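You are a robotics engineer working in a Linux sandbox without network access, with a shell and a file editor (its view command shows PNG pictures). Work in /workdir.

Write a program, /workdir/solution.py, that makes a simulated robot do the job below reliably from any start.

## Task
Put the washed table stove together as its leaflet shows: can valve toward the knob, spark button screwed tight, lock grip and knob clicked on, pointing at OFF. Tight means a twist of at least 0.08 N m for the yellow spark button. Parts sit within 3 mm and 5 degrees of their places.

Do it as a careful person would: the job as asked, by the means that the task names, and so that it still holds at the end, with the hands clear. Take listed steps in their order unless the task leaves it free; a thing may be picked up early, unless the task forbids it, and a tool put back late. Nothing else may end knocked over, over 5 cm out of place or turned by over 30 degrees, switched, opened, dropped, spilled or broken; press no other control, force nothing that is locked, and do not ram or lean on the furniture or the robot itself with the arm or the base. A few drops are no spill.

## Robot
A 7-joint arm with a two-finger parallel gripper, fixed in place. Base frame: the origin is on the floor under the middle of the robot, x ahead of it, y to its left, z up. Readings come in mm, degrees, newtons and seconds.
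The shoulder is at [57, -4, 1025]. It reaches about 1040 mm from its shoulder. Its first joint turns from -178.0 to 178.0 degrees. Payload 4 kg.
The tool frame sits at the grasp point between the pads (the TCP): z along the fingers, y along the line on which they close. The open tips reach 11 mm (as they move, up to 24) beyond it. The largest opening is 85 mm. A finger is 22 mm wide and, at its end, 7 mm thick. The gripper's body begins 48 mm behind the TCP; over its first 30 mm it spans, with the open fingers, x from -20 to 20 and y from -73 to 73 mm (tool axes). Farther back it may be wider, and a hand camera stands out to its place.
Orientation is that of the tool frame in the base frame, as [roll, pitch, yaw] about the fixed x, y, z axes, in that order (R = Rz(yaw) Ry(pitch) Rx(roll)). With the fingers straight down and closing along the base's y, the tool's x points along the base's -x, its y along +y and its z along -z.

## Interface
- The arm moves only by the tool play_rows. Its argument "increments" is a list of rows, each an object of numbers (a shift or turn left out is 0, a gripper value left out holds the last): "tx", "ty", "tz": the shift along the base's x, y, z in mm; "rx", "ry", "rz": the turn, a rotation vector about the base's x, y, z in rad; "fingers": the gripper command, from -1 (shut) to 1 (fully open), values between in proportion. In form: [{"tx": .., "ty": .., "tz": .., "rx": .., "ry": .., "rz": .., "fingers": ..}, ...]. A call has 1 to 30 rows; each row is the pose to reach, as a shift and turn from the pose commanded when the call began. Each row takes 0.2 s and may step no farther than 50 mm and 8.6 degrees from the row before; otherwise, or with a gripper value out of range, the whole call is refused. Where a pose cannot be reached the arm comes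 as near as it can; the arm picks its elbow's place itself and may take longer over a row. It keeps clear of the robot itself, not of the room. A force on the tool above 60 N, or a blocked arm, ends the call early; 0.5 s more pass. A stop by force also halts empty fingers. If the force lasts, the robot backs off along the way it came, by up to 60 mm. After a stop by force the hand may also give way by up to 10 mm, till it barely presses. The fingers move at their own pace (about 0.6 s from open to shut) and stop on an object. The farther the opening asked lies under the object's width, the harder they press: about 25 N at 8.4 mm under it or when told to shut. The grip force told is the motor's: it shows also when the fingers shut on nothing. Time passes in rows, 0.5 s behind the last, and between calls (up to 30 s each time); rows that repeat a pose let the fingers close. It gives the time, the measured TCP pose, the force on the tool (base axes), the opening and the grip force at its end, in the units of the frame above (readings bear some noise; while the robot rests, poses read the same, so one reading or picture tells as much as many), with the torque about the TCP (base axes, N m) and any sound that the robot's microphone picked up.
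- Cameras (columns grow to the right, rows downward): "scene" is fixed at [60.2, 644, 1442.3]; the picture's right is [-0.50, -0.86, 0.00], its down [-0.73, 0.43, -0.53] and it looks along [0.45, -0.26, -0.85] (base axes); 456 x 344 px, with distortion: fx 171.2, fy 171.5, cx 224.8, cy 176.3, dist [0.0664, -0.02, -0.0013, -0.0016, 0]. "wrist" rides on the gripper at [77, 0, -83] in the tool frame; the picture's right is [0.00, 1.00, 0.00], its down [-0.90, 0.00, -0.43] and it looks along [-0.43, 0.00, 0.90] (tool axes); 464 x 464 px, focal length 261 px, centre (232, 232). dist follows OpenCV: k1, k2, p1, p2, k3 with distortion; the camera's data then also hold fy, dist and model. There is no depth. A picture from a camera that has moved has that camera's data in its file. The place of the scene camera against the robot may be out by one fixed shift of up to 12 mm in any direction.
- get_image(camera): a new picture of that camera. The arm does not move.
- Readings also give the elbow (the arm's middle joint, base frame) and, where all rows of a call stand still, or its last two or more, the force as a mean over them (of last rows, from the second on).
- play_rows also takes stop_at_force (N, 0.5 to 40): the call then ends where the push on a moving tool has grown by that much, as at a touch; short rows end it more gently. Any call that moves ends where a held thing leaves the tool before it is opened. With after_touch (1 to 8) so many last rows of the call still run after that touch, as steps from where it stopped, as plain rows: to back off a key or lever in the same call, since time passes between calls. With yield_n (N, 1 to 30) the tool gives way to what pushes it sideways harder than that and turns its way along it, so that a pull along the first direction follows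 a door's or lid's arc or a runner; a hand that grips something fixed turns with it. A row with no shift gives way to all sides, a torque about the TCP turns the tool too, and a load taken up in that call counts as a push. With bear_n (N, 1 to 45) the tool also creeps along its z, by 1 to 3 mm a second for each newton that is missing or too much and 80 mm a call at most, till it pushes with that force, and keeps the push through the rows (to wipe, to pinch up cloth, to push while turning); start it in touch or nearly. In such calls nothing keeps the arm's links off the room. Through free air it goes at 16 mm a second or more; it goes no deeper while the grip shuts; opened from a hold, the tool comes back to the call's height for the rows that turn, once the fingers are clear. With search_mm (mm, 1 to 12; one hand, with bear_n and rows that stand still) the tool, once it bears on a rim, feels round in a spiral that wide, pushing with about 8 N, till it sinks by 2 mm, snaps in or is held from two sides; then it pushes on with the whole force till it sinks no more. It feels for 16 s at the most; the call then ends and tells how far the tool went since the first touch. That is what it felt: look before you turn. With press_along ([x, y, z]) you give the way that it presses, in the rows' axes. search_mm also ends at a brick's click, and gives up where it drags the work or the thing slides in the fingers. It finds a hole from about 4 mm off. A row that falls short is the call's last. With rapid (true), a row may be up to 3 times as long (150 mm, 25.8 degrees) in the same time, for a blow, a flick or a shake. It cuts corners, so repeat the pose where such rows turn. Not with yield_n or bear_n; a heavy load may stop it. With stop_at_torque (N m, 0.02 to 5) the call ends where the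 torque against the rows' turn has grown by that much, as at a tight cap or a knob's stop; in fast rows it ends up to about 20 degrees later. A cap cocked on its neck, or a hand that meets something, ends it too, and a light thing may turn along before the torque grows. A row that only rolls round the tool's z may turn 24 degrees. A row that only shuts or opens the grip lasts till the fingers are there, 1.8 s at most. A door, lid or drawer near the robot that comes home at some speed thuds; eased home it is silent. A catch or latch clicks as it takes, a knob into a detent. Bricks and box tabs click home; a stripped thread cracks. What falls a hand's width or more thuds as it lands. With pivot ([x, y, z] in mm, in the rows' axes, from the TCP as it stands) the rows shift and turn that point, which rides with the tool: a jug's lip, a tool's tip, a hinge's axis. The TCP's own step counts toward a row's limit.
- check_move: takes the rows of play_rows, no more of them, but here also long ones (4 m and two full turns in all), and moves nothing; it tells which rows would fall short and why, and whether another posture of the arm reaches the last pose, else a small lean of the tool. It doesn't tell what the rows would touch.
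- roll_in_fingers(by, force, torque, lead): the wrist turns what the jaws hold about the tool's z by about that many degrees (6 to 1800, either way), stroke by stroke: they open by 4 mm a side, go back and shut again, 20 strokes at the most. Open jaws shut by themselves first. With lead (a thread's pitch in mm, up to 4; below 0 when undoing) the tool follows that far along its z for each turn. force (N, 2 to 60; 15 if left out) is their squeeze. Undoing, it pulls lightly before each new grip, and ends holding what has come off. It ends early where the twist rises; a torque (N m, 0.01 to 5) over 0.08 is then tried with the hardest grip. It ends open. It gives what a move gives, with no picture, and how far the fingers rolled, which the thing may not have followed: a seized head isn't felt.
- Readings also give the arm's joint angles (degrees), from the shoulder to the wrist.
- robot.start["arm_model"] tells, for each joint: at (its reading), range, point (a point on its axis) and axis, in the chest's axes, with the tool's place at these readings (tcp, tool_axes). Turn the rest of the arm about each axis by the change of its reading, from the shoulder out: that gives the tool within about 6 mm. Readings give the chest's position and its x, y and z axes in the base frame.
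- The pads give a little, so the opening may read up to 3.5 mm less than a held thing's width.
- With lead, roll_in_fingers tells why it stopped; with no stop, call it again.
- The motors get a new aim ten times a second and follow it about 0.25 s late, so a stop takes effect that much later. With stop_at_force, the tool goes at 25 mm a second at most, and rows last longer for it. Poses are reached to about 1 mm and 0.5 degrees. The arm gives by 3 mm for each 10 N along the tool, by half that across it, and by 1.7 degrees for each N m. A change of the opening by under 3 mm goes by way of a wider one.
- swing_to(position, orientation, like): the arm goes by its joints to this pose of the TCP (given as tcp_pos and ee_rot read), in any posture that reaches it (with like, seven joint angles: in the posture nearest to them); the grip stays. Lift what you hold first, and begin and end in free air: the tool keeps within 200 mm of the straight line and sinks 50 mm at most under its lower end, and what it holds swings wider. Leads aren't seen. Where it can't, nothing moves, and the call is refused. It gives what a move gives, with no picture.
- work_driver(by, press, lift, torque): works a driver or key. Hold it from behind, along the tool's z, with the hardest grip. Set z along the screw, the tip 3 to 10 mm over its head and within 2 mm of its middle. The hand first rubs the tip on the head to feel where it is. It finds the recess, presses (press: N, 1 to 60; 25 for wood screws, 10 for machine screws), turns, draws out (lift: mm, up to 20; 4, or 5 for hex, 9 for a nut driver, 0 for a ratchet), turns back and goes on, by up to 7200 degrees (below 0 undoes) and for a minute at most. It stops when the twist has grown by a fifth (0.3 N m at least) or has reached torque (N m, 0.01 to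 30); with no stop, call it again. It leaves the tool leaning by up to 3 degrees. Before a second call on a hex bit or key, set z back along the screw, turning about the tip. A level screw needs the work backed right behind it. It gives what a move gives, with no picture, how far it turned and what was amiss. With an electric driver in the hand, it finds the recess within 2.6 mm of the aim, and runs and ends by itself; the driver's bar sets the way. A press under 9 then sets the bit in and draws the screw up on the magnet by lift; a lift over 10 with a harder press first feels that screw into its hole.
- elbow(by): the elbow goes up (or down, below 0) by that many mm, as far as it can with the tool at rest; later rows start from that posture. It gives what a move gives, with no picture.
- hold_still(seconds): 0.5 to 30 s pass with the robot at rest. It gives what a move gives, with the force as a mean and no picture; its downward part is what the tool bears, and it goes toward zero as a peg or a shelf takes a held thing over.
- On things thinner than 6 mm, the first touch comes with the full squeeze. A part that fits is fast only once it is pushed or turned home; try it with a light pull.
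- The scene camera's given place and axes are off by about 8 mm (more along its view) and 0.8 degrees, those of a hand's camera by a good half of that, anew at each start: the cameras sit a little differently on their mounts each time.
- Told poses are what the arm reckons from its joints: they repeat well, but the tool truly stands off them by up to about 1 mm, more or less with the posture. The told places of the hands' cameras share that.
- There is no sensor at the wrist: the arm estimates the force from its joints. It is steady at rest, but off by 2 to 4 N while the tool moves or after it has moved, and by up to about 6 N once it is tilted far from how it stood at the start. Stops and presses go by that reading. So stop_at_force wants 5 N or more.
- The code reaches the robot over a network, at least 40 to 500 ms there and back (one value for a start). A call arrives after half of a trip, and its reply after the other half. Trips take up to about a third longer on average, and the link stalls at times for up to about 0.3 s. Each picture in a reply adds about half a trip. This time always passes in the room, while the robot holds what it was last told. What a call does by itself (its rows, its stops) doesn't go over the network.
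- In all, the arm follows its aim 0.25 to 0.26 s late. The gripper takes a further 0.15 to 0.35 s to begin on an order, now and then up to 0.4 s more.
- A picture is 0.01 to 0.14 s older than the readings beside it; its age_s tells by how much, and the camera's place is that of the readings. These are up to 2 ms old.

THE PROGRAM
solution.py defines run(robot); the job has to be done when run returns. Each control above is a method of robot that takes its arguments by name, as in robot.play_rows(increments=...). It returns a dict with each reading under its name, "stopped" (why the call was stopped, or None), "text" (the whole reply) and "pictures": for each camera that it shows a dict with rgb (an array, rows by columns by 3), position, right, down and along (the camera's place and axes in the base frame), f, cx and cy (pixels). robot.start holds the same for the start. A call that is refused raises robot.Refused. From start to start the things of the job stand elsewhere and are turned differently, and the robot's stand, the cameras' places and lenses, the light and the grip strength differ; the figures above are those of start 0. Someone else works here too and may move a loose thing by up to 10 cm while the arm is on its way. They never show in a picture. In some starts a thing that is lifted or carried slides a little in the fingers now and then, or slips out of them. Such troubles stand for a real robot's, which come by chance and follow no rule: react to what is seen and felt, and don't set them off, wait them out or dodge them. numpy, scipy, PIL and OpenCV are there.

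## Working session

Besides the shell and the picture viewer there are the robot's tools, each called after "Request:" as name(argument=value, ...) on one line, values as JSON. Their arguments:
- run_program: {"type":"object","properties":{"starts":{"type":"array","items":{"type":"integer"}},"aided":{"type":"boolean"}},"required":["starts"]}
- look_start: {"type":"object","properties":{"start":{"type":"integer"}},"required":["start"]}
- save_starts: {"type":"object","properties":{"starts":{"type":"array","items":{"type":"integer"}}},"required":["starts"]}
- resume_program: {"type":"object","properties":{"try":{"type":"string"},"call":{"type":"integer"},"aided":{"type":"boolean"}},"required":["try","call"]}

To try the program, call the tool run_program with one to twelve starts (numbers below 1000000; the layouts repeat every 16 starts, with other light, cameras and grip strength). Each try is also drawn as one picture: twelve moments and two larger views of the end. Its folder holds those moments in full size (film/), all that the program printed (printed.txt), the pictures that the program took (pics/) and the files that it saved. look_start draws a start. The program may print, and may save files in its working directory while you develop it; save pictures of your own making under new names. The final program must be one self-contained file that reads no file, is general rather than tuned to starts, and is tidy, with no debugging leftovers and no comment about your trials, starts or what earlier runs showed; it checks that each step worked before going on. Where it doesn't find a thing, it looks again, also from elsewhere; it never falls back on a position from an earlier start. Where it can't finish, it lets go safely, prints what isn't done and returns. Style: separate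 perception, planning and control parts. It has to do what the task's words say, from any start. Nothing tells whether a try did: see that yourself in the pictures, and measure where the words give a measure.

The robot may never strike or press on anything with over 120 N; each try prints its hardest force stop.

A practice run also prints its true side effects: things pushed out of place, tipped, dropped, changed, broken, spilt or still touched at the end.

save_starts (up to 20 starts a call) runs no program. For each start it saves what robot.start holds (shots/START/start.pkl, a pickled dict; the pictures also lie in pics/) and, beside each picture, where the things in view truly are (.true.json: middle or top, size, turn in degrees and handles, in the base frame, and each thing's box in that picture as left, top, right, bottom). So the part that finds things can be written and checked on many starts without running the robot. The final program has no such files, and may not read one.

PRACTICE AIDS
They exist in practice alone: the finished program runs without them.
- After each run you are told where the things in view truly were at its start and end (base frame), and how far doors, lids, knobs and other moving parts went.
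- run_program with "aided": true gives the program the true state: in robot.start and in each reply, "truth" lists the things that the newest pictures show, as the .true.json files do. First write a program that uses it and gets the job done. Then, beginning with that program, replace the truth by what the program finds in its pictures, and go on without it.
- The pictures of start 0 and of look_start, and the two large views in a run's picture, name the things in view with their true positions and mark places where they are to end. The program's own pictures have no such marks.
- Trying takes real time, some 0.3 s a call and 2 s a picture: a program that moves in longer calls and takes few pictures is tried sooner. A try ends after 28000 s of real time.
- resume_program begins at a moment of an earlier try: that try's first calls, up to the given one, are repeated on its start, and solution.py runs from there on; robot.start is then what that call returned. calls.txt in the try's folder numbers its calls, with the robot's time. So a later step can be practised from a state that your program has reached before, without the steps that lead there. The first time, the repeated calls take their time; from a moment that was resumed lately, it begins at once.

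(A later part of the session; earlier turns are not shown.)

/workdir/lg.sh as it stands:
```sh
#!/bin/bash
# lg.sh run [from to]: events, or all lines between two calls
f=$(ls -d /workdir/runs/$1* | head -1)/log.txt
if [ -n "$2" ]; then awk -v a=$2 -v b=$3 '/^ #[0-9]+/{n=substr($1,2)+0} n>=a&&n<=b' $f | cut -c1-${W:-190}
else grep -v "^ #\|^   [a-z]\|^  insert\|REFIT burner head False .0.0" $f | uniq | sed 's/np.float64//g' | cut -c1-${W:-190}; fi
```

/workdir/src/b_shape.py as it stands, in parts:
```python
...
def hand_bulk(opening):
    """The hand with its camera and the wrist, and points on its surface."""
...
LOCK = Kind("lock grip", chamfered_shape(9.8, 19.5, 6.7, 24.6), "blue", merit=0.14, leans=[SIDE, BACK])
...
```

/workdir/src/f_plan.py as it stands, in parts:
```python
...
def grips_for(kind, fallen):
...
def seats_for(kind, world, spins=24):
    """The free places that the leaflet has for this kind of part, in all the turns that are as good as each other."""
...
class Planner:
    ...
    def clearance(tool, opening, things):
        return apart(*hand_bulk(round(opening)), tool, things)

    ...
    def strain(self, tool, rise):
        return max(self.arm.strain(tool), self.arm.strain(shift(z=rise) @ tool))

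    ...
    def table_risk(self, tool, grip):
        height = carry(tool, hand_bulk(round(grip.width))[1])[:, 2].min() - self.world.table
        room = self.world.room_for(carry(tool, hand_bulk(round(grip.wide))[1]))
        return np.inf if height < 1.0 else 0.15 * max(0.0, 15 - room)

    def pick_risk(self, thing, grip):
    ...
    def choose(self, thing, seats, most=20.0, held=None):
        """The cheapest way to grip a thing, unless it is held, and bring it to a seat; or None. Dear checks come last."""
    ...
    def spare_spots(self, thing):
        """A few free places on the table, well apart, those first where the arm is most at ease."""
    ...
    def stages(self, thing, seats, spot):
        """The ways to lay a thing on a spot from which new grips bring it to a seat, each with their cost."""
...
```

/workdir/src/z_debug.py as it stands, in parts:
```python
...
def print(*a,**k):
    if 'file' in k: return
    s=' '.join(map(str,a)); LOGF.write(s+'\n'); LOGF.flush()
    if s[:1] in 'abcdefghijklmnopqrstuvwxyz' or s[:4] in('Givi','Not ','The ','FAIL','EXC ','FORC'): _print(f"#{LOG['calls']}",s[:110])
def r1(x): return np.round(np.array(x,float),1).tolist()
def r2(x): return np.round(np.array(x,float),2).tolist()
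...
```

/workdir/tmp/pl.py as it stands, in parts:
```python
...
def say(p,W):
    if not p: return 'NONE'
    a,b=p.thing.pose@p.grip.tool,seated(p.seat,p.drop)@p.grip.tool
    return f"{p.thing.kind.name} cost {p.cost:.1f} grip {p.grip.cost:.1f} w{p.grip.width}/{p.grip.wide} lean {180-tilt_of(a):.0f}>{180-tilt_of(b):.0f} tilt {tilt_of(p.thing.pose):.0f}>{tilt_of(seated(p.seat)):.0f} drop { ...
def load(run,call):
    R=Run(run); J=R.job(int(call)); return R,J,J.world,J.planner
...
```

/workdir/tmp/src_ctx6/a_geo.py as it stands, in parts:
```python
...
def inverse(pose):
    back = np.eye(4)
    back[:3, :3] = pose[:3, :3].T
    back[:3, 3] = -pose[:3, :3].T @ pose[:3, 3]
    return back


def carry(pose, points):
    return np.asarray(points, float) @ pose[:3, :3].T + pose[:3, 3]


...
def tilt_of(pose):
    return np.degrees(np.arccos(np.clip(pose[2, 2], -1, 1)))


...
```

```bash
cd /workdir; cat tmp/t37.py tmp/mw.py tmp/why.py tmp/judge.py; cat tmp/dev2.py
```

```text
# replay recover on recorded review views: t37.py run call kind
from pl import *
R=Run(sys.argv[1]); c=int(sys.argv[2]); kind=KEY[sys.argv[3]]
calls=[k for k in R.calls if k>c][:3]; J=R.job(c); W=R.world(calls[-1]); J.world=W
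th=next((t for t in W.things if t.kind is kind and t.lost),None) or next(t for t in W.things if t.kind is kind and not t.seat)
views=[R.view(k,W) for k in calls]; th.lost=True; t=time.time(); seats=[seated(s) for s in seats_for(kind,W,1)]
like=W.recover(th,views,np.r_[th.middle[:2],W.table+40],seats); tr=truth_of(views[1],kind,th.middle)
print(sys.argv[1:],round(like,2),'tilt',round(tilt_of(th.pose)),tr['tilt'],'err',r1(th.middle-tr['centre']),round(time.time()-t),'s',flush=True)
if not th.lost: t=time.time(); print('   ',say(Planner(J.arm,W).next_move(kind),W),round(time.time()-t),'s')
# mw.py file kind : why a Monte-Carlo case has no plan
from pl import *
r,state=pickle.load(open(sys.argv[1],'rb')); J=unpack(state,room=Run(r).room); W,P=J.world,J.planner
kind=KEY[sys.argv[2]]; th=next(t for t in W.things if t.kind is kind and not t.seat and not t.lost); seats=seats_for(kind,W)
print('dist',np.linalg.norm(th.middle[:2]-J.arm.shoulder[:2]),'seat dist',np.linalg.norm(seated(seats[0])[:2,3]-J.arm.shoulder[:2]),'pose in stove',r2(inverse(W.case.pose)@th.pose)[:3])
G=[g for g in grips_for(kind,tilt_of(th.pose)>1) if th.pose[2]@g.tool[:,2]<-0.3]; print('grips',len(G))
ok=[(g,P.strain(th.pose@g.tool,50)) for g in G]; ok=[(g,s) for g,s in ok if s<np.inf]; print('reach',len(ok))
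rows=[]
for g,s in ok:
  for g in (g,g._replace(wide=min(g.width+8,85))):
    t=th.pose@g.tool; rows.append((g,s,P.table_risk(t,g),P.clearance(t,g.wide,[th]),P.clearance(t,g.wide,W.all_but(th)),P.way_out(t,g.wide,W.all_but())[1],P.pick_risk(th,g)))
print('table',sum(r[2]<np.inf for r in rows),'self',sum(r[3]>=.2 for r in rows),'others',sum(r[4]>=.5 for r in rows),'way',sum(r[5]>0 for r in rows),'all',sum(r[6]<np.inf for r in rows))
rows.sort(key=lambda r:(r[0].cost+r[1]+r[6],-min(r[3:6])))
for g,*x in rows[:int(os.environ.get('N',6))]: print(g.width,g.wide,round(g.cost,1),'strain,table,self,others,way,risk',r1(x),'lean',round(180-tilt_of(th.pose@g.tool)),'upright lean',round(180-tilt_of(g.tool)),r1(carry(g.tool,(0,0,tip_reach(g.width)))))
if os.environ.get('PLACE'):
    out=[]
    for g in grips_for(kind,False):
        for s in seats:
            st=P.strain(seated(s)@g.tool,s.entry+20)
            if st<np.inf:
                for drop in s.drops:
                    t=seated(s,drop)@g.tool; out.append((round(P.place_risk(th,Plan(0,th,g,s,drop)),1),-round(P.clearance(t,g.loose,W.all_but(th)),1),round(st,1),g.width,drop,round(180-tilt_of(t))))
    print(len(out),sorted(out)[:12])
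g=rows[0][0] if rows else G[0]; top(W,[(hand_bulk(round(g.wide))[0],th.pose@g.tool,(0,160,0))],span=(-400,600,-330,260),sc=0.8)
# why.py run call kind : where the grips get lost
from pl import *
R,J,W,P=load(*sys.argv[1:3]); kind=KEY[sys.argv[3]]; th=next(t for t in W.things if t.kind is kind and not t.seat); seats=seats_for(kind,W)
print('dist',np.linalg.norm(th.middle[:2]-J.arm.shoulder[:2]),'pose in stove',r2(inverse(W.case.pose)@th.pose)[:3])
G=[g for g in grips_for(kind,tilt_of(th.pose)>1) if th.pose[2]@g.tool[:,2]<-0.3]; print('grips',len(G))
ok=[(g,P.strain(th.pose@g.tool,50)) for g in G]; ok=[(g,s) for g,s in ok if s<np.inf]; print('reach',len(ok))
rows=[]
for g,s in ok:
  for g in (g,g._replace(wide=min(g.width+8,85))):
    t=th.pose@g.tool; rows.append((g,s,P.table_risk(t,g),P.clearance(t,g.wide,[th]),P.clearance(t,g.wide,W.all_but(th)),P.way_out(t,g.wide,W.all_but())[1],P.pick_risk(th,g)))
print('table',sum(r[2]<np.inf for r in rows),'self',sum(r[3]>=.2 for r in rows),'others',sum(r[4]>=.5 for r in rows),'way',sum(r[5]>0 for r in rows),'all',sum(r[6]<np.inf for r in rows))
rows.sort(key=lambda r:(r[0].cost+r[1]+r[6],-min(r[3:6])))
for g,*x in rows[:int(os.environ.get('N',8))]: print(g.width,g.wide,round(g.cost,1),'strain,table,self,others,way,risk',r1(x),'lean',round(180-tilt_of(th.pose@g.tool)),'upright lean',round(180-tilt_of(g.tool)),r1(carry(g.tool,(0,0,tip_reach(g.width)))))
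g=rows[0][0]; top(W,[(hand_bulk(round(g.wide))[0],th.pose@g.tool,(0,160,0))],span=(-400,600,-330,260),sc=1.0)
# judge.py run-prefix : last truth of each part in the stove frame against the nominal seats (aided runs)
from dev2 import *
for d in sorted(glob.glob(f'/workdir/runs/{sys.argv[1]}*')):
    R=Run(os.path.basename(d)); W=unpack(R.D['last'],room=R.room); out=[]
    last={}
    for x in R.S:
        for t in x['truth'] or []: last[t['name'],t.get('id',t.get('key',''))]=t
    C=W.case.pose
    for th in W.things:
        if not th.seat: continue
        host={CAP:shift(*BURNER_AT,DECK),RING:shift(*BURNER_AT,DECK)}.get(th.kind)
        if th.kind is SUPPORT: host=next(t for t in W.things if t.kind is PAN).seat.pose
        want=C@(host if host is not None else np.eye(4))@th.seat.pose; mid=carry(want,th.kind.middle); best=None
        for x in R.S:
            for t in x['truth'] or []:
                if any(k in t['name'] and K is th.kind for k,K in KEY.items()) and np.linalg.norm(mid-t['centre'])<25: best=t
        if not best: out.append(th.kind.name[-5:]+':?'); continue
        e=C[:3,:3].T@(np.array(best['centre'])-mid); dy=wrap(best['yaw']-yaw_of(want),th.kind.period) if th.kind.period else 0
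        out.append(f"{th.kind.name[-4:]}({e[0]:.1f},{e[1]:.1f},{e[2]:.1f}|{best['tilt']-tilt_of(want):.0f},{dy:.0f})"+('!' if np.linalg.norm(e)>2.2 or abs(dy)>3 else ''))
    print(d[-7:],' '.join(out).replace('-0.0','0').replace('0.0','0').replace('-0,','0,').replace('-0)','0)'))
import pickle,sys,os,glob,json
for f in sorted(glob.glob('/workdir/src/[a-x]_*.py'))+['/workdir/src/y_pack.txt']: exec(open(f).read())
np.set_printoptions(precision=2,suppress=True,linewidth=200)
def r1(x): return np.round(np.array(x,float),1).tolist()
def r2(x): return np.round(np.array(x,float),2).tolist()
class Run:
    def __init__(s,name):
        s.dir=glob.glob(f'/workdir/runs/{name}*')[0]; s.D=pickle.load(open(s.dir+'/shots.pkl','rb')); s.S=s.D['shots']
        s.files=sorted((f for f in glob.glob(s.dir+'/pics/*.png') if not os.path.basename(f).startswith('000')),key=lambda f:int(os.path.basename(f).split('_')[0]))
        s.idx={x['call']:i for i,x in enumerate(s.S)}; s.room=None if s.D['room'] is None or s.D['room'] is False else s.D['room'].astype(float)
        s.calls=list(s.idx)
    def pic(s,call):
        f=s.files[s.idx[call]]; d=json.load(open(f[:-4]+'.json')); d['rgb']=cv2.imread(f)[:,:,::-1].copy()
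        assert np.abs(np.array(d['position'])-s.S[s.idx[call]]['told'][:3,3]).max()<0.3
        return d
    def world(s,call,after=False):
        i=s.idx[call]+after; b=s.S[i]['world'] if i<len(s.S) else s.D['last']
        if b is None: b=next(x['world'] for x in s.S if x['world'])
        return unpack(b,room=s.room)
    def view(s,call,W=None):
        x=s.S[s.idx[call]]; v=View(s.pic(call),x['tool'],x['opening']); v.truth=x['truth']
        return (W or s.world(call)).adopt(v) if x['camera']=='wrist' else v
    def job(s,call):
        return unpack(s.D['states'][max(k for k in s.D['states'] if k<=call)],room=s.room)
def sheet(ims,cols,fn='/workdir/tmp/v.png'):
    ims=list(ims)
    while len(ims)%cols: ims.append(ims[0]*0)
    cv2.imwrite(fn,np.vstack([np.hstack(ims[i:i+cols]) for i in range(0,len(ims),cols)]))
def draw(v,items,size=464,crop=(232,232,232),label='',hiders=None):
    cx,cy,r=crop; sc=size/(2*r); M=np.array([[sc,0,-(cx-r)*sc],[0,sc,-(cy-r)*sc]])
    im=cv2.warpAffine((255*(v.colour[:,:,::-1]/255)**.6).astype(np.uint8),M,(size,size),flags=cv2.INTER_CUBIC)
    for kind,pose in items:
        h=[(k.shape,p) for k,p in items if p is not pose and gap(p,pose)<300]
        for q in Trace(v,v.camera,kind.shape,pose,h,1).pixels:
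            cv2.circle(im,tuple(((M@[*q,1])*16).astype(int).tolist()),14,(255,255,0) if kind is CASE else (255,0,255) if kind is SUPPORT else (0,255,0),-1,cv2.LINE_AA,4)
    cv2.putText(im,label,(5,16),0,0.5,(0,255,255),1); return im
def truth_of(v,kind,mid):
    c=[t for t in v.truth or [] for k,K in KEY.items() if k in t['name'] and K is kind]
    return min(c,key=lambda t:np.linalg.norm(mid-t['centre'])) if c else None
```

```bash
cd /workdir/tmp; cat pl.py; export OMP_NUM_THREADS=1; timeout 300 python why.py 020_start49 587 lock; for f in "mc/fall3_10.pkl lock" "mc/fall3_4.pkl battery"; do timeout 200 python mw.py $f; done
```

```text
# pl.py run call : top view of the believed world, and the planner's answer
from dev2 import *
import time
def top(W,extra=(),span=(-400,600,-330,170),sc=1.2,fn='/workdir/tmp/v.png'):
    x0,x1,y0,y1=span; im=np.full((int((y1-y0)*sc),int((x1-x0)*sc),3),255,np.uint8); B=inverse(W.case.pose)
    px=lambda p:np.rint(np.c_[(p[:,0]-x0)*sc,(y1-p[:,1])*sc]).astype(np.int32)
    if W.room is not None:
        g=np.array([[x,y,50] for x in range(x0,x1,6) for y in range(y0,y1,6)],float); w=carry(W.case.pose,g)
        x,y,z=carry(inverse(W.corner),w).T; idx=np.clip(np.array([0*z,y/3,x/3]).astype(int),0,np.array(W.room.shape)[:,None]-1); r=W.room[tuple(idx)]
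        for q in px(g[r<0]): cv2.circle(im,tuple(q.tolist()),2,(180,180,255),-1)
        for q in px(g[(W.ground[:,:2]@w[:,:2].T+W.ground[:,2:]).max(0)>0]): cv2.circle(im,tuple(q.tolist()),1,(200,200,200),-1)
    for th in [W.case]+W.things:
        for c in th.kind.shape.corners: cv2.polylines(im,[cv2.convexHull(px(carry(B@th.pose,c)))],True,(0,0,255) if th.lost else (0,0,0),1)
    for shape,pose,col in extra:
        for c in shape.corners: cv2.polylines(im,[cv2.convexHull(px(carry(B@pose,c)))],True,col,1)
    if fn: cv2.imwrite(fn,im)
    return im
def say(p,W):
    if not p: return 'NONE'
    a,b=p.thing.pose@p.grip.tool,seated(p.seat,p.drop)@p.grip.tool
    return f"{p.thing.kind.name} cost {p.cost:.1f} grip {p.grip.cost:.1f} w{p.grip.width}/{p.grip.wide} lean {180-tilt_of(a):.0f}>{180-tilt_of(b):.0f} tilt {tilt_of(p.thing.pose):.0f}>{tilt_of(seated(p.seat)):.0f} drop {p.drop} {'' if p.seat.host else 'TO TABLE'} {r1(carry(inverse(W.case.pose),p.thing.middle))}>{r1(carry(inverse(W.case.pose)@seated(p.seat),p.thing.kind.middle))}"
def load(run,call):
    R=Run(run); J=R.job(int(call)); return R,J,J.world,J.planner
if __name__=='__main__':
    R,J,W,P=load(*sys.argv[1:3]); kind=KEY[sys.argv[3]] if len(sys.argv)>3 else J.due()[0]; t=time.time(); p=P.next_move(kind); print(say(p,W),round(time.time()-t))
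    print('shoulder',r1(carry(inverse(W.case.pose),J.arm.shoulder)))
    top(W,[(hand_bulk(round(p.grip.wide))[0],p.thing.pose@p.grip.tool,(0,160,0)),(hand_bulk(round(p.grip.loose))[0],seated(p.seat,p.drop)@p.grip.tool,(255,0,0))] if p else [])
dist 457.79508403195285 seat dist 487.2033118761066 pose in stove [[0.48, 0.88, 0.0, 38.3], [-0.88, 0.48, 0.0, -114.08], [0.0, 0.0, 1.0, 0.0]]
grips 408
reach 351
table 702 self 702 others 0 way 0 all 0
14 22 0.1 strain,table,self,others,way,risk [0.7, 0.0, 4.0, -2.2, -0.6, inf] lean 15 upright lean 15 [3.8, -2.2, 41.2]
14 22 0.1 strain,table,self,others,way,risk [0.0, 0.0, 4.0, -2.2, -0.6, inf] lean 15 upright lean 15 [3.8, -2.2, 41.2]
14 22 0.2 strain,table,self,others,way,risk [0.8, 0.0, 4.0, -2.2, -0.2, inf] lean 20 upright lean 20 [4.9, -2.8, 42.1]
14 22 0.2 strain,table,self,others,way,risk [0.0, 0.0, 4.0, -2.2, -0.2, inf] lean 20 upright lean 20 [4.9, -2.8, 42.1]
14 32 0.1 strain,table,self,others,way,risk [0.7, 0.0, 9.0, -2.2, -0.7, inf] lean 15 upright lean 15 [3.8, -2.2, 41.2]
14 32 0.1 strain,table,self,others,way,risk [0.0, 0.0, 9.0, -2.2, -0.7, inf] lean 15 upright lean 15 [3.8, -2.2, 41.2]Traceback (most recent call last):
  File "/workdir/tmp/why.py", line 3, in <module>
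    R,J,W,P=load(*sys.argv[1:3]); kind=KEY[sys.argv[3]]; th=next(t for t in W.things if t.kind is kind and not t.seat); seats=seats_for(kind,W)
                                       ~~~^^^^^^^^^^^^^
KeyError: 'lock'
Traceback (most recent call last):
  File "/workdir/tmp/mw.py", line 4, in <module>
    kind=KEY[sys.argv[2]]; th=next(t for t in W.things if t.kind is kind and not t.seat and not t.lost); seats=seats_for(kind,W)
         ~~~^^^^^^^^^^^^^
KeyError: 'lock'
```

```bash
cd /workdir/tmp; cat ../src/y_pack.txt; export OMP_NUM_THREADS=1; timeout 300 python why.py 020_start49 587 "lock grip"; cp v.png v1.png; timeout 200 python mw.py mc/fall3_10.pkl "lock grip"
```

```text
import pickle, io, zlib, base64, time, traceback, resource
KEY={'pan':PAN,'burner head':HEAD,'burner cap':CAP,'wind ring':RING,'pot support':SUPPORT,'cradle':CRADLE,'gas can':CAN,'can cover':COVER,'battery':BATTERY,'spark':BUTTON,'lock grip':LOCK,'gas knob':KNOB,'stove case':CASE,'drying':STAND}
KINDS={k.name:k for k in KEY.values()}
def twist_of(p): return np.r_[p[:3,3],rotation_vector(p)]
def pack(obj,**outer):
    names={id(v):k for k,v in globals().items() if isinstance(v,Kind) or k in('Thing','World','Load','Job','Hand','Arm','Planner','Seat','Grip','Plan','Shape')}
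    names={i:k for i,k in names.items() if k[0].isupper()}; names.update({id(v):k for k,v in outer.items() if v is not None})
    class P(pickle.Pickler):
        def persistent_id(s,o): return names.get(id(o))
    f=io.BytesIO(); P(f).dump(obj); return zlib.compress(f.getvalue())
def unpack(b,**outer):
    class U(pickle.Unpickler):
        def persistent_load(s,k): return outer[k] if k in outer else globals().get(k)
    return U(io.BytesIO(zlib.decompress(b))).load()
dist 432.6639794149733 pose in stove [[0.27, 0.96, -0.0, 318.32], [0.96, -0.27, -0.0, -181.81], [-0.0, -0.0, -1.0, 24.6]]
grips 720
reach 494
table 506 self 988 others 932 way 938 all 502
19.6 37.6 0.8 strain,table,self,others,way,risk [0.0, 0.0, 5.5, 50.0, 5.9, 0.0] lean 0 upright lean 180 [0.0, 0.0, 23.0]
19.6 37.6 0.8 strain,table,self,others,way,risk [0.0, 0.0, 5.5, 50.0, 5.9, 0.0] lean 0 upright lean 180 [0.0, 0.0, 23.0]
19.6 37.6 0.8 strain,table,self,others,way,risk [0.0, 0.0, 5.5, 50.0, 5.9, 0.0] lean 0 upright lean 180 [0.0, 0.0, 23.0]
19.6 37.6 0.8 strain,table,self,others,way,risk [0.0, 0.0, 5.5, 50.0, 5.9, 0.0] lean 0 upright lean 180 [0.0, 0.0, 23.0]
19.6 37.6 0.8 strain,table,self,others,way,risk [0.0, 0.0, 5.5, 32.3, 5.9, 0.0] lean 0 upright lean 180 [0.0, 0.0, 23.0]
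19.6 37.6 0.8 strain,table,self,others,way,risk [0.0, 0.0, 5.5, 32.3, 5.9, 0.0] lean 0 upright lean 180 [0.0, 0.0, 23.0]
19.6 37.6 0.8 strain,table,self,others,way,risk [0.0, 0.0, 5.5, 35.1, 5.9, 0.0] lean 0 upright lean 180 [0.0, 0.0, 23.0]
19.6 37.6 0.8 strain,table,self,others,way,risk [0.0, 0.0, 5.5, 35.1, 5.9, 0.0] lean 0 upright lean 180 [0.0, 0.0, 23.0]
dist 511.92000882412214 seat dist 550.7418058139548 pose in stove [[-0.99, 0.14, 0.0, 84.98], [0.14, 0.99, -0.0, -133.72], [-0.0, 0.0, -1.0, 24.6]]
grips 720
reach 510
table 534 self 1020 others 190 way 246 all 81
19.6 37.6 1.1 strain,table,self,others,way,risk [0.2, 0.0, 6.4, 11.0, 9.2, 0.0] lean 10 upright lean 170 [0.0, 0.8, 17.4]
19.6 27.6 1.1 strain,table,self,others,way,risk [0.2, 0.0, 2.7, 11.3, 4.2, 0.0] lean 10 upright lean 170 [0.0, 0.8, 17.4]
19.6 37.6 1.5 strain,table,self,others,way,risk [0.0, 0.0, 5.8, 10.9, 9.2, 0.0] lean 0 upright lean 180 [-0.0, -8.0, 16.2]
19.6 27.6 1.5 strain,table,self,others,way,risk [0.0, 0.0, 3.8, 11.6, 4.2, 0.0] lean 0 upright lean 180 [-0.0, -8.0, 16.2]
19.6 37.6 1.5 strain,table,self,others,way,risk [0.1, 0.0, 5.4, 8.2, 9.2, 0.0] lean 10 upright lean 170 [-3.7, -6.3, 17.5]
19.6 27.6 1.5 strain,table,self,others,way,risk [0.1, 0.0, 3.1, 10.1, 4.2, 0.0] lean 10 upright lean 170 [-3.7, -6.3, 17.5]
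```

```bash
cd /workdir/tmp; cat > t40.py <<'E'
from pl import *
R,J,W,P=load('020_start49','587'); kind=LOCK; th=next(t for t in W.things if t.kind is kind and not t.seat); seats=seats_for(kind,W)
for spot in P.spare_spots(th):
    st=P.stages(th,seats,spot); print(r1(carry(inverse(W.case.pose),spot[:3,3])),Counter((round(tilt_of(s.pose)),round(s.cost,1)) for s in st))
    pose=th.pose
    th.pose=spot@kind.rests[1]; print('side pose',r2(th.pose))
    G=[g for g in grips_for(kind,True) if th.pose[2]@g.tool[:,2]<-0.3 and g.tool[2,2]<-0.4]
    rows=[]
    for g in G:
        t=th.pose@g.tool; rows.append((g,P.strain(t,50),P.table_risk(t,g),P.clearance(t,g.wide,[th]),P.pick_risk(th,g),carry(t,hand_bulk(round(g.width))[1])[:,2].min()-W.table))
    rows.sort(key=lambda r:-r[-1]); print(len(rows),sum(r[4]<np.inf for r in rows))
    for g,*x in rows[:200:20]: print(round(g.cost,1),r1(x),round(180-tilt_of(th.pose@g.tool)),round(180-tilt_of(g.tool)))
    th.pose=pose
    print(say(P.choose(th,st),W))
    break
E
OMP_NUM_THREADS=1 timeout 300 python t40.py
```

```text
[360.0, -125.0, 0.0] Counter({(90, np.float64(12.8)): 48, (90, np.float32(5.7)): 24, (90, np.float32(5.3)): 24, (90, np.float32(6.1)): 24, (90, np.float64(11.0)): 24, (90, np.float64(11.4)): 24, (0, 2.5): 12})
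side pose [[0.0, 0.0, 1.0, 480.23], [0.0, 1.0, 0.0, 247.62], [-1.0, 0.0, 0.0, 749.99], [0.0, 0.0, 0.0, 1.0]]
182 7
1.5 [inf, 5.8, 7.1, 5.8, 5.9] 70 20
1.5 [0.6, inf, 6.2, inf, -2.5] 30 60
0.2 [inf, inf, 6.6, inf, -6.2] 70 20
1.5 [inf, inf, 6.2, inf, -9.3] 41 60
0.8 [inf, inf, 5.4, inf, -11.4] 48 50
1.5 [inf, inf, 6.2, inf, -13.4] 64 60
1.5 [inf, inf, 6.6, inf, -17.2] 50 40
1.1 [inf, inf, 6.0, inf, -25.3] 71 40
0.6 [inf, inf, 6.3, inf, -43.2] 61 30
0.2 [inf, inf, 6.6, inf, -65.0] 71 20
NONE
```

```bash
cd /workdir/tmp; export OMP_NUM_THREADS=1; timeout 500 python judge.py 020; cd ..; for s in 48 49 50 51 52 53 54 55 56 57 58 59; do echo "== $s"; ./lg.sh 020_start$s | grep -v "^PLAN.*cost [0-2]\.\|^MOUNT\|^end" | head -${N:-22} | cut -c1-170; done | head -150
```

```text
start48 tton(0.4,-0.7,0.2|0,0)  cap(-0.8,-0.9,0.2|0,0) ring(-0.8,-0.9,0.7|0,0) port(-0.5,0,0.7|0,0)  pan(-0.1,-0.2,0.3|0,0) knob(0.3,-1.1,0.4|0,89)! port(0.1,0.2,0.7|0,0) port(-0.5,0.3,0.7|0,0) grip(0.6,-1.9,0.4|0,0) port(0.4,0.2,0.7|0,0) over(0.4,-0.7,-0.3|0,0)  can(-1.0,-0.8,-0.1|0,0) head(0,-1.6,0.3|0,0) tery(0.4,-0.7,-0.1|0,0) adle(-1.0,-0.8,0|0,0)
start49  cap(0.5,-0.8,-0.2|0,0) ring(-1.6,0,0.3|0,0) tton(-0.3,-0.1,-0.2|0,0) knob(0.3,0.3,0.1|0,90)! port(-0.8,0.5,0.3|0,-1)  pan(-0.9,0.7,-0.1|0,0) port(-1.0,-0.7,0.3|0,0) port(-0.8,0.8,0.3|0,0) over(-0.7,-0.3,-0.7|0,0) port(-1.0,0.5,0.3|0,0)  can(0,0.4,-0.5|0,0) head(-0.9,-0.8,0|0,0) tery(0.4,-0.8,-0.4|0,0) adle(0.7,1.1,-0.3|0,0)
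start50  cap(0.6,1.4,0.1|0,0) tton(0.5,0.3,0.1|0,0) ring(0.7,-1.4,0.6|0,0) port(-0.2,-1.1,0.6|0,0) knob(0.4,-0.1,0.3|0,90)! grip(0.7,0.4,0.3|0,0) port(0.3,-0.9,0.6|0,0)  pan(0,-0.7,0.2|0,0) over(0.4,-1.1,-0.4|0,0) port(0.1,-0.4,0.6|0,0) port(0.3,0.2,0.6|0,0) head(-0.1,0.7,0.2|0,0) tery(1.3,-0.4,-0.2|0,0)  can(0.4,0.3,-0.2|0,0) adle(0.4,0.4,-0.1|0,-1)
start51 ring(-2.2,-1.0,1.0|0,0)! tton(-0.3,-0.2,0.5|0,0)  pan(-1.5,-0.3,0.6|0,0)  cap(-0.8,-1.0,0.5|0,0) port(-1.3,-0.6,1.0|0,0) head(-0.8,-1.0,0.7|0,0) knob(-0.4,-0.1,0.8|0,90)! port(-2.4,-0.8,1.0|0,0)! grip(0.1,-0.4,0.7|0,0) port(-2.0,-0.8,1.0|0,0)! over(0,-0.2,0|0,0) port(-1.7,-0.5,1.0|0,0) tery(-0.3,-0.2,0.3|0,0) adle(0,1.3,0.4|0,0)  can(-0.7,0.5,-0.8|1,0)
start52  cap(-0.2,0.2,0.9|0,0) ring(0.6,-1.8,1.4|0,0)! port(0.3,-0.6,1.4|0,0) port(0.4,-1.6,1.4|0,0) knob(-0.2,0,1.2|0,90)! tton(0.7,0,0.9|0,0)  pan(1.3,-1.1,1.0|0,0) over(-0.4,-0.2,0.4|0,0) port(0.7,-0.7,1.4|0,0) head(0.5,1.0,1.1|0,0) port(0.9,-1.7,1.4|0,0)! grip(0,-0.3,1.1|0,0)  can(-0.4,1.2,0.6|0,0) tery(0.7,0,0.7|0,0) adle(-0.4,1.2,0.8|0,0)
start53 ring(0.9,-0.1,1.7|0,0) tton(0.2,-0.2,1.2|0,0)  pan(1.6,0.6,1.3|0,0)  cap(0.9,-0.1,1.2|0,0) port(0.9,-0.2,1.7|0,0) port(1.6,0.7,1.7|0,0)! knob(0.8,-0.1,1.4|0,89)! port(1.5,0.7,1.7|0,0)! over(1.4,-0.5,0.7|0,0) port(1.5,0.5,1.7|0,0)! adle(1.4,1.0,1.0|0,0) grip(0.8,0.4,1.4|0,0) tery(0.9,0.6,0.9|0,0)  can(0.7,0.2,0.9|0,0) head(0.2,-0.8,1.3|0,0)
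start54 tton(-0.1,-1.1,-0.2|0,0)  cap(-0.6,-1.6,-0.2|0,0)  pan(-0.6,-1.6,-0.1|0,0) over(-0.4,-1.3,-0.7|0,1) ring(-0.6,-1.6,0.3|0,0) head(0.1,-2.3,0|0,0)! knob(-0.2,-1.4,0.1|0,89)! grip(-0.6,-1.5,0|0,0) port(-0.5,-1.8,0.3|0,0) port(-0.8,-1.4,0.3|0,0) adle(-1.1,-0.6,-0.3|0,0) port(-0.5,-1.4,0.3|0,1) port(-0.1,-2.5,0.3|0,1)! tery(-0.1,-1.1,-0.4|0,0)  can(-1.1,-0.6,-0.5|0,0)
start55 port(2.1,1.9,0.7|0,0)!  pan(1.5,1.4,0.3|0,0) ring(1.6,-0.1,0.7|0,0) head(0.1,-0.1,0.3|0,0)  cap(-0.6,0.5,0.2|0,0) grip(0.4,0.4,0.4|0,0) tton(0.2,0.4,0.2|0,0) knob(0.1,0.2,0.4|0,89)! port(0.9,0.8,0.7|0,0) port(1.0,0.6,0.7|0,0) adle(-0.8,-0.2,0|0,0) over(0.6,-0.1,-0.3|0,0) port(1.3,1.4,0.7|0,0)  can(-1.6,0.4,-0.1|0,0) tery(0.2,0.4,-0.1|0,0)
start56 ring(0.5,2.7,0.8|0,0)! tton(-0.5,0.1,0.3|0,0)  cap(-0.3,0.6,0.3|0,0) port(-0.4,2.1,0.8|0,0)!  pan(-0.3,2.0,0.4|0,0) head(-1.0,-0.1,0.4|0,0) over(0.1,-0.3,-0.2|0,-1) knob(-1.3,0.1,0.5|0,89)! port(-0.5,1.8,0.8|0,0) grip(-1.1,0.2,0.5|0,0) port(-0.8,1.4,0.8|0,0)  can(-1.3,-0.3,0|1,0) adle(-1.3,1.2,0.1|0,0) tery(-1.2,0.9,0|0,0) port(-0.2,0.4,0.8|0,0)
start57 ring(0.7,-1.3,0.6|0,0)  cap(-0.7,-1.2,0.1|0,0) tton(0.3,-1.2,0.1|0,0)  pan(0.7,-1.3,0.2|0,-1) port(-0.2,-1.1,0.6|0,0) over(-0.3,-1.5,-0.4|0,0) port(1.0,-0.5,0.6|0,-1) head(-0.1,-2.0,0.3|0,0) tery(0.3,-1.2,-0.1|0,0) knob(-0.2,-1.7,0.4|0,90)! grip(-0.1,-0.7,0.3|0,0) port(1.2,-1.6,0.6|0,0) port(0.3,-0.1,0.6|0,0) adle(1.2,-1.7,0|0,0)  can(0.5,-1.0,-0.2|0,0)
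start58 tton(0.5,-0.4,-1.1|0,0) ring(1.3,-0.4,-0.6|0,0)  pan(1.3,-0.4,-1.0|0,-1)  cap(0.5,0.3,-1.1|0,0) port(0.9,-0.7,-0.6|0,-1) port(0.2,-0.1,-0.6|0,-1) head(0.6,-1.1,-0.9|0,0) knob(0.4,-0.6,-0.8|0,91)! grip(0.5,-1.0,-0.9|0,0) port(0.2,-0.7,-0.6|0,-1) port(0.2,-0.8,-0.6|0,0)  can(-0.4,-0.5,-1.4|0,0) over(1.0,-0.5,-1.6|0,0) tery(-0.2,-1.1,-1.3|0,0) adle(-0.4,-0.5,-1.2|0,-1)
start59 ring(-1.4,-0.8,1.2|0,0) port(-1.4,-0.7,1.2|0,-1) tton(-0.5,0.7,0.7|0,0)  cap(-0.1,0.7,0.7|0,0)  pan(-0.7,0,0.8|0,-1) knob(-0.6,0.6,0.9|0,90)! head(-0.1,0.7,0.8|0,0) grip(-0.3,0.6,0.9|0,0) port(-1.3,-0.8,1.2|0,0) port(-0.9,1.3,1.2|0,-1) over(-0.4,1.6,0.2|0,-1) port(-0.7,-0.2,1.2|0,-1)  can(-0.3,0.2,0.4|0,0) adle(1.1,0.3,0.5|0,0) tery(-0.5,0.7,0.4|0,0)
== 48
   REFIT stove case False [0.43, 1.0] [-0.1, 0.0, 0.0, 0.0, 0.0, -0.0] err [0.2, -0.4, 2.7] tilt 0.0/0
   SLID n=29 0.59/0.74 [0.8, 0.0, -0.5] 1.4deg over seat [-0.3, 0.9, 23.4] err [0.5, 0.8, 0.5] tilt 1.5/0
   SITS pot support False [0.43, 1.0] [0.2, 0.6] [0.46, 1.0] [1.2, 2.5] err [-0.1, 0.5, -0.8] tilt 0.2/0
  REVIEW #149
   RECOVER pot support 0.63 32s seats 4 [(0.58, 1), (0.57, 1), (0.57, 1), (0.57, 1), (0.57, 1), (0.57, 1)] at [-100.6, 61.0, 85.4] err [0.6, 0.9, -0.8] tilt 0.2/0
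   RECOVER pot support 0.67 13s seats 4 [(0.6, 1), (0.6, 1), (0.6, 1), (0.59, 1), (0.05, 95), (-0.08, 161)] at [-100.5, 60.9, 85.4] err [0.5, 0.8, -0.8] tilt 0.3/0
   SLID n=62 0.23/0.55 [1.1, -0.0, 1.8] 1.1deg over seat [0.9, -0.1, 38.8] err [-1.2, 0.6, 1.3] tilt 1.5/1
   SLID n=62 0.37/0.61 [0.7, 0.0, 0.4] 1.3deg over seat [0.2, 0.4, 24.0] err [-2.0, 1.1, 0.5] tilt 1.0/1
  INSERT pot support True 8 calls
   REFIT stove case False [0.36, 1.0] [0.2, 0.1, 0.0, 0.0, 0.0, 0.1] err [0.2, 0.6, 2.7] tilt 0.0/0
  FIND_STOVE_AGAIN #214
PLAN #233 pot support 3s cost 3.1 grip 2.1 w57.5/75.5 lean 0>0 tilt 0>0 drop 0  [131.9, -165.8, 24.0]
  CENTRE #305
  INSERT can cover True 5 calls
  INSERT spark button True 5 calls
   SITS spark button False [0.66, 1.0] [0.3, 0.1] [0.8, 1.0] [3.1, 2.2] err [0.4, 0.7, -0.2] tilt 0.0/0
  REVIEW #438
== 49
   REFIT stove case False [0.47, 0.33] [-0.2, -0.2, 0.0, 0.0, 0.0, -0.1] err [-0.1, 0.2, 3.1] tilt 0.0/0
  FIND_STOVE_AGAIN #47
   REFIT stove case False [0.44, 0.33] [-0.3, -0.7, 0.0, 0.0, 0.0, -0.0] err [0.8, 0.4, 3.1] tilt 0.0/0
   REFIT stove case False [0.37, 0.5] [0.0, -0.1, 0.0, 0.0, 0.0, 0.1] err [0.3, 0.3, 3.1] tilt 0.0/0
   REFIT burner cap False [0.07, 0.04] [-2.6, -2.5, 0.0, 0.0, 0.0, 0.0] err [59.5, -11.0, 0.2] tilt 0.0/0
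burner cap: it is not where it was
  LET_GO #96
  REVIEW #99
   RECOVER burner cap 0.78 2s seats 1 [(0.78, 0), (0.77, 0), (0.77, 0), (0.77, 0), (0.34, 163), (0.34, 177)] at [-156.7, -243.2, 8.0] err [0.4, -0.7, 0.2] tilt 0.0/0
   REFIT burner head False [0.29, 0.32] [0.0, -0.0, -0.0, 0.0, 0.0, 0.0] err [0.3, -0.7, 0.0] tilt 0.0/0
   REFIT burner head False [0.35, 0.22] [0.1, -0.1, -0.0, 0.0, 0.0, 0.0] err [0.4, -0.7, 0.0] tilt 0.0/0
   SLID n=45 0.12/0.57 [1.2, -0.1, 4.7] 1.2deg over seat [-0.6, 0.2, 36.4] err [-1.0, 1.0, -0.9] tilt 1.2/2
   SLID n=45 0.40/0.59 [-0.8, -0.0, -1.3] 2.4deg over seat [-0.7, 1.1, 0.5] err [-1.2, 0.6, 0.3] tilt 2.4/3
  INSERT pot support True 8 calls
   SITS pot support False [0.4, 1.0] [0.2, 0.6] [0.43, 1.0] [0.9, 2.0] err [0.6, -0.4, -0.2] tilt 0.1/0
  REVIEW #231
   RECOVER pot support 0.6 24s seats 2 [(0.52, 0), (0.51, 0), (0.51, 0), (0.51, 0), (0.51, 0), (0.51, 0)] at [-101.3, -34.3, 85.7] err [0.6, -0.5, -0.1] tilt 0.1/0
   RECOVER pot support 0.6 59s seats 2 [(0.52, 0), (0.52, 0), (0.52, 0), (0.52, 0), (0.52, 0), (0.52, 0)] at [-101.3, -34.3, 85.7] err [0.6, -0.6, -0.1] tilt 0.1/0
   REFIT stove case False [0.51, 0.5] [-0.0, 0.2, 0.0, 0.0, 0.0, -0.1] err [0.4, 0.0, 3.1] tilt 0.0/0
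  FIND_STOVE_AGAIN #261
   SLID n=45 0.16/0.70 [-0.0, 0.0, 3.5] 1.4deg over seat [-70.5, -0.4, 166.9] err [0.6, 0.3, 0.8] tilt 1.5/2
   REFIT stove case False [0.43, 1.0] [0.3, -0.0, 0.0, 0.0, 0.0, -0.0] err [0.2, 0.7, 3.1] tilt 0.0/0
== 50
   REFIT burner head False [0.35, 0.93] [-0.1, 0.1, -0.0, 0.0, 0.0, 0.0] err [-0.9, 0.5, -0.3] tilt 0.0/0
   REFIT burner head False [0.4, 0.72] [-0.1, 0.2, -0.0, 0.0, 0.0, 0.0] err [-0.7, 0.6, -0.3] tilt 0.0/0
   SLID n=20 0.39/0.62 [-0.1, -0.0, 1.6] 2.0deg over seat [-0.1, 0.6, 23.0] err [-0.4, 0.7, -1.5] tilt 2.1/0
   SLID n=41 0.58/0.75 [-1.0, -0.1, 0.8] 7.7deg over seat [-1.1, 1.2, 39.8] err [-1.6, 0.6, -0.6] tilt 7.4/1
   REFIT stove case False [0.3, 1.0] [0.0, 0.1, 0.0, 0.0, 0.0, -0.0] err [-1.0, 0.4, 2.8] tilt 0.0/0
  INSERT pot support True 14 calls
  CENTRE #283
   SLID n=93 0.58/0.78 [0.2, -0.0, 3.0] 3.2deg over seat [1.2, 1.4, 6.7] err [-0.1, 0.4, 0.1] tilt 3.5/4
   SLID n=93 0.61/0.73 [2.4, 0.0, 0.4] 1.1deg over seat [0.5, 1.3, 0.2] err [1.3, 2.3, 0.7] tilt 1.1/0
  INSERT can cover True 5 calls
  INSERT spark button True 5 calls
   SITS spark button False [0.6, 1.0] [0.3, 0.1] [0.76, 1.0] [3.1, 2.0] err [-0.5, 0.1, -0.1] tilt 0.0/0
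  INSERT lock grip True 5 calls
gas knob: it slipped out of the fingers
  LET_GO #425
  REVIEW #428
   RECOVER gas knob 0.71 2s seats 1 [(0.71, 84), (0.71, 84), (0.63, 95), (0.63, 95), (0.63, 95), (0.6, 95)] at [131.2, -162.0, 16.4] err [-0.2, -0.0, -0.6] tilt 84.4/85
PLAN #436 gas knob 5s cost 4.6 grip 0.8 w34/52 lean 4>10 tilt 84>90 drop 0 TO TABLE [131.2, -162.0, 16.4]
   REFIT gas knob False [0.37, 1.0] [0.0, 0.1, 0.1, 0.0, 0.0, -0.0] err [-1.2, -0.5, -0.6] tilt 84.4/85
  REVIEW #457
   RECOVER gas knob 0.66 2s seats 1 [(0.66, 85), (0.66, 85), (0.57, 106), (0.54, 106), (0.45, 13), (0.44, 12)] at [-119.0, -223.3, 15.9] err [-0.4, 0.2, -1.2] tilt 85.4/8
PLAN #464 gas knob 7s cost 3.2 grip 0.6 w34/52 lean 55>30 tilt 85>0 drop 0 TO TABLE [-119.0, -223.3, 15.9]
== 51
   SLID n=22 0.49/0.71 [0.5, -0.1, 0.8] 0.4deg over seat [-0.8, 0.6, 40.9] err [1.4, 1.1, -1.2] tilt 0.2/1
   SLID n=22 0.50/0.63 [0.3, -0.2, -0.5] 1.0deg over seat [0.7, 0.6, 0.7] err [0.9, 0.8, -0.4] tilt 0.9/1
  INSERT pot support True 8 calls
   REFIT stove case False [0.25, 1.0] [0.0, 0.0, 0.0, 0.0, 0.0, 0.0] err [-0.2, 0.3, 2.4] tilt 0.0/0
   REFIT stove case False [0.32, 1.0] [0.0, 0.1, 0.0, 0.0, 0.0, 0.0] err [-0.2, 0.3, 2.4] tilt 0.0/0
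  CENTRE #262
   SLID n=99 0.24/0.83 [-0.1, 0.0, -1.9] 0.2deg over seat [0.1, 0.6, 37.0] err [0.2, -0.1, -0.6] tilt 0.4/0
  INSERT spark button True 5 calls
   SITS spark button False [0.75, 1.0] [0.6, 0.1] [0.88, 1.0] [3.0, 2.0] err [0.2, -0.2, -0.5] tilt 0.0/0
  INSERT gas knob True 5 calls
  REVIEW #404
== 52
   REFIT stove case False [0.54, 0.25] [-0.2, -0.0, 0.0, 0.0, 0.0, 0.0] err [-0.2, 0.2, 2.0] tilt 0.0/0
  FIND_STOVE_AGAIN #50
   REFIT stove case False [0.52, 0.25] [0.1, -0.0, 0.0, 0.0, 0.0, -0.0] err [-0.1, 0.2, 2.0] tilt 0.0/0
   REFIT stove case False [0.59, 0.14] [-0.3, -0.1, 0.0, 0.0, 0.0, 0.0] err [-0.1, 0.2, 2.0] tilt 0.0/0
   SLID n=174 0.47/0.63 [0.1, 0.0, 0.7] 1.7deg over seat [-0.4, 0.4, 31.8] err [-0.4, 0.1, -1.2] tilt 1.5/1
   REFIT stove case False [0.51, 0.25] [0.2, 0.1, 0.0, 0.0, 0.0, -0.0] err [-0.1, 0.2, 2.0] tilt 0.0/0
  FIND_STOVE_AGAIN #87
   REFIT stove case False [0.48, 0.25] [0.0, -0.1, 0.0, 0.0, 0.0, 0.0] err [0.0, 0.4, 2.0] tilt 0.0/0
   REFIT stove case False [0.49, 0.33] [0.1, 0.0, 0.0, 0.0, 0.0, 0.0] err [0.0, 0.4, 2.0] tilt 0.0/0
   REFIT stove case False [0.39, 1.0] [-1.0, -0.1, 0.0, 0.0, 0.0, 0.0] err [0.0, 0.4, 2.0] tilt 0.0/0
   REFIT burner head False [0.32, 0.35] [-0.1, -0.0, -0.0, 0.0, 0.0, 0.0] err [-0.9, -0.2, -1.1] tilt 0.1/0
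   REFIT stove case False [0.55, 0.34] [0.2, -0.1, 0.0, 0.0, 0.0, -0.0] err [0.0, 0.4, 2.0] tilt 0.0/0
  FIND_STOVE_AGAIN #126
   REFIT stove case False [0.48, 0.37] [0.2, 0.3, 0.0, 0.0, 0.0, -0.0] err [-0.2, 0.2, 2.0] tilt 0.0/0
   REFIT stove case False [0.55, 0.33] [0.2, 0.3, 0.0, 0.0, 0.0, -0.1] err [-0.2, 0.2, 2.0] tilt 0.0/0
   SITS pot support False [0.41, 1.0] [0.3, 0.4] [0.44, 1.0] [0.5, 0.8] err [-1.3, 0.2, -1.5] tilt 0.2/0
  REVIEW #195
   RECOVER pot support 0.51 32s seats 4 [(0.51, 1), (0.51, 1), (0.51, 1), (0.51, 1), (0.5, 1), (0.5, 1)] at [-99.7, 60.0, 87.0] err [-0.3, -0.0, 0.1] tilt 1.3/0
   RECOVER pot support 0.51 46s seats 4 [(0.51, 1), (0.51, 1), (0.5, 1), (0.5, 1), (0.5, 1), (0.5, 1)] at [-99.8, 60.1, 87.0] err [-0.3, 0.2, 0.0] tilt 1.4/0
   SLID n=51 0.24/0.57 [2.0, 0.1, 7.0] 0.2deg over seat [0.1, 0.2, 33.9] err [-0.5, 1.2, 1.8] tilt 0.3/1
   SLID n=51 0.41/0.63 [0.5, -0.1, 0.7] 1.2deg over seat [0.2, 0.7, 1.8] err [0.1, 1.5, 0.7] tilt 1.0/1
   REFIT gas can False [0.45, 1.0] [-1.6, -0.4, 0.0, 0.0, 0.0, 0.0] err [0.9, -1.5, -1.2] tilt 0.0/0
== 53
  INSERT pot support True 5 calls
  CENTRE #271
PLAN #273 can cover 1s cost 4.1 grip 1.3 w12/30 lean 45>45 tilt 0>0 drop 0 TO TABLE [365.2, 186.4, 22.5]
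  REVIEW #296
   RECOVER can cover 0.84 2s seats 2 [(0.84, 0), (0.84, 0), (0.84, 0), (0.84, 0), (0.84, 0), (0.84, 0)] at [300.9, 49.8, 22.5] err [-0.8, 0.2, -0.7] tilt 0.0/0
  INSERT can cover True 5 calls
   SLID n=106 0.34/0.85 [-0.6, 0.0, -1.5] 0.1deg over seat [0.6, 0.1, 10.2] err [-1.7, 1.6, 0.0] tilt 0.1/0
  INSERT spark button True 5 calls
  INSERT gas knob True 5 calls
  REVIEW #434
== 54
   REFIT burner head False [0.49, 0.1] [-0.1, 0.0, 0.0, 0.0, 0.0, 0.0] err [0.9, 0.6, 0.0] tilt 0.1/0
   REFIT burner head False [0.52, 0.08] [-0.1, 0.1, 0.0, 0.0, 0.0, 0.0] err [0.9, 0.6, 0.0] tilt 0.1/0
   SITS pot support False [0.4, 1.0] [0.1, 0.6] [0.47, 1.0] [0.8, 1.8] err [0.9, -0.7, -0.2] tilt 0.0/0
  REVIEW #152
   RECOVER pot support 0.67 7s seats 4 [(0.61, 0), (0.6, 0), (0.6, 0), (0.6, 0), (0.6, 0), (0.6, 0)] at [-101.2, 60.0, 85.7] err [1.0, -0.1, -0.1] tilt 0.0/0
  INSERT can cradle True 6 calls
gas can: the fingers did not get hold of it
  LET_GO #265
  REVIEW #268
   RECOVER gas can 0.85 1s seats 1 [(0.85, 0), (0.85, 0), (0.84, 0), (0.84, 0), (0.25, 8), (0.19, 10)] at [268.9, -142.3, 64.8] err [0.5, 0.1, -0.1] tilt 0.0/0
  CENTRE #296
   SLID n=139 0.30/0.68 [0.7, -0.0, -0.3] 3.6deg over seat [1.0, 1.3, 4.8] err [0.7, -0.0, -0.5] tilt 4.1/4
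  INSERT can cover True 5 calls
  INSERT spark button True 14 calls
  INSERT lock grip True 5 calls
  REVIEW #439
== 55
burner head: it slipped out of the fingers
  LET_GO #65
  REVIEW #68
   RECOVER burner head 0.71 3s seats 1 [(0.71, 180), (0.71, 180), (0.71, 179), (0.7, 179), (0.43, 163), (-0.03, 41)] at [-281.6, -71.6, 16.9] err [-0.8, -0.6, -0.3] tilt 
PLAN #76 burner head 44s cost 8.5 grip 1.5 w53.5/71.5 lean 60>33 tilt 180>90 drop 0 TO TABLE [-281.6, -71.6, 16.9]
   REFIT burner head False [0.38, 1.0] [-0.1, 0.3, 0.0, 0.0, 0.0, 0.0] err [-0.3, -0.1, -0.3] tilt 180.0/180
burner head: it is not where it was
  LET_GO #82
  REVIEW #85
   RECOVER burner head 0.64 6s seats 1 [(0.64, 180), (0.64, 180), (0.64, 180), (0.64, 180), (0.64, 180), (0.64, 180)] at [-281.5, -70.5, 16.9] err [-0.4, -0.6, -0.3] tilt
   RECOVER burner head 0.61 10s seats 1 [(0.61, 180), (0.6, 180), (0.6, 180), (0.6, 180), (0.6, 180), (0.6, 180)] at [-281.5, -70.3, 16.9] err [-0.3, -0.6, -0.3] tilt 180
PLAN #103 burner head 46s cost 8.9 grip 1.5 w53.5/71.5 lean 60>33 tilt 180>90 drop 0 TO TABLE [-281.5, -70.4, 16.9]
   REFIT burner head False [0.44, 1.0] [0.2, 0.4, 0.0, 0.0, 0.0, 0.0] err [-0.4, -0.6, -0.3] tilt 180.0/180
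   REFIT burner head False [0.38, 1.0] [-0.8, -0.1, 0.0, -0.0, 0.0, -0.0] err [-0.4, -0.6, -0.3] tilt 180.0/180
   REFIT burner head False [0.38, 1.0] [-0.3, 0.8, -0.0, -0.0, -0.0, -0.0] err [-0.4, 0.4, -0.3] tilt 180.0/180
   SLID n=221 0.31/0.71 [-0.6, 0.1, -1.0] 0.4deg over seat [-1.5, -0.3, 90.0] err [0.1, -1.2, 0.4] tilt 90.5/90
  REVIEW #127
   RECOVER burner head 0.86 4s seats 1 [(0.86, 50), (0.85, 50), (0.85, 50), (0.85, 50), (0.47, 50), (0.45, 34)] at [42.6, -150.2, 18.3] err [-0.9, -0.6, 1.1] tilt 50.0/50
   REFIT pot support False [0.41, 1.0] [-0.1, 0.0, 0.0, -0.0, 0.0, -0.0] err [-0.4, -0.2, -0.2] tilt 0.0/0
   SLID n=17 0.45/0.59 [0.7, -0.0, 4.1] 8.5deg over seat [-0.8, 1.7, 37.4] err [0.2, 1.0, -4.1] tilt 8.4/0
   SLID n=19 0.09/0.45 [0.1, -0.1, 2.0] 2.8deg over seat [-0.5, 0.1, 38.9] err [-1.6, -0.1, 16.4] tilt 2.8/2
   SLID n=19 0.30/0.47 [0.3, -0.0, 3.0] 4.1deg over seat [-2.2, 0.6, 25.7] err [-3.2, -0.1, 13.2] tilt 4.6/5
```

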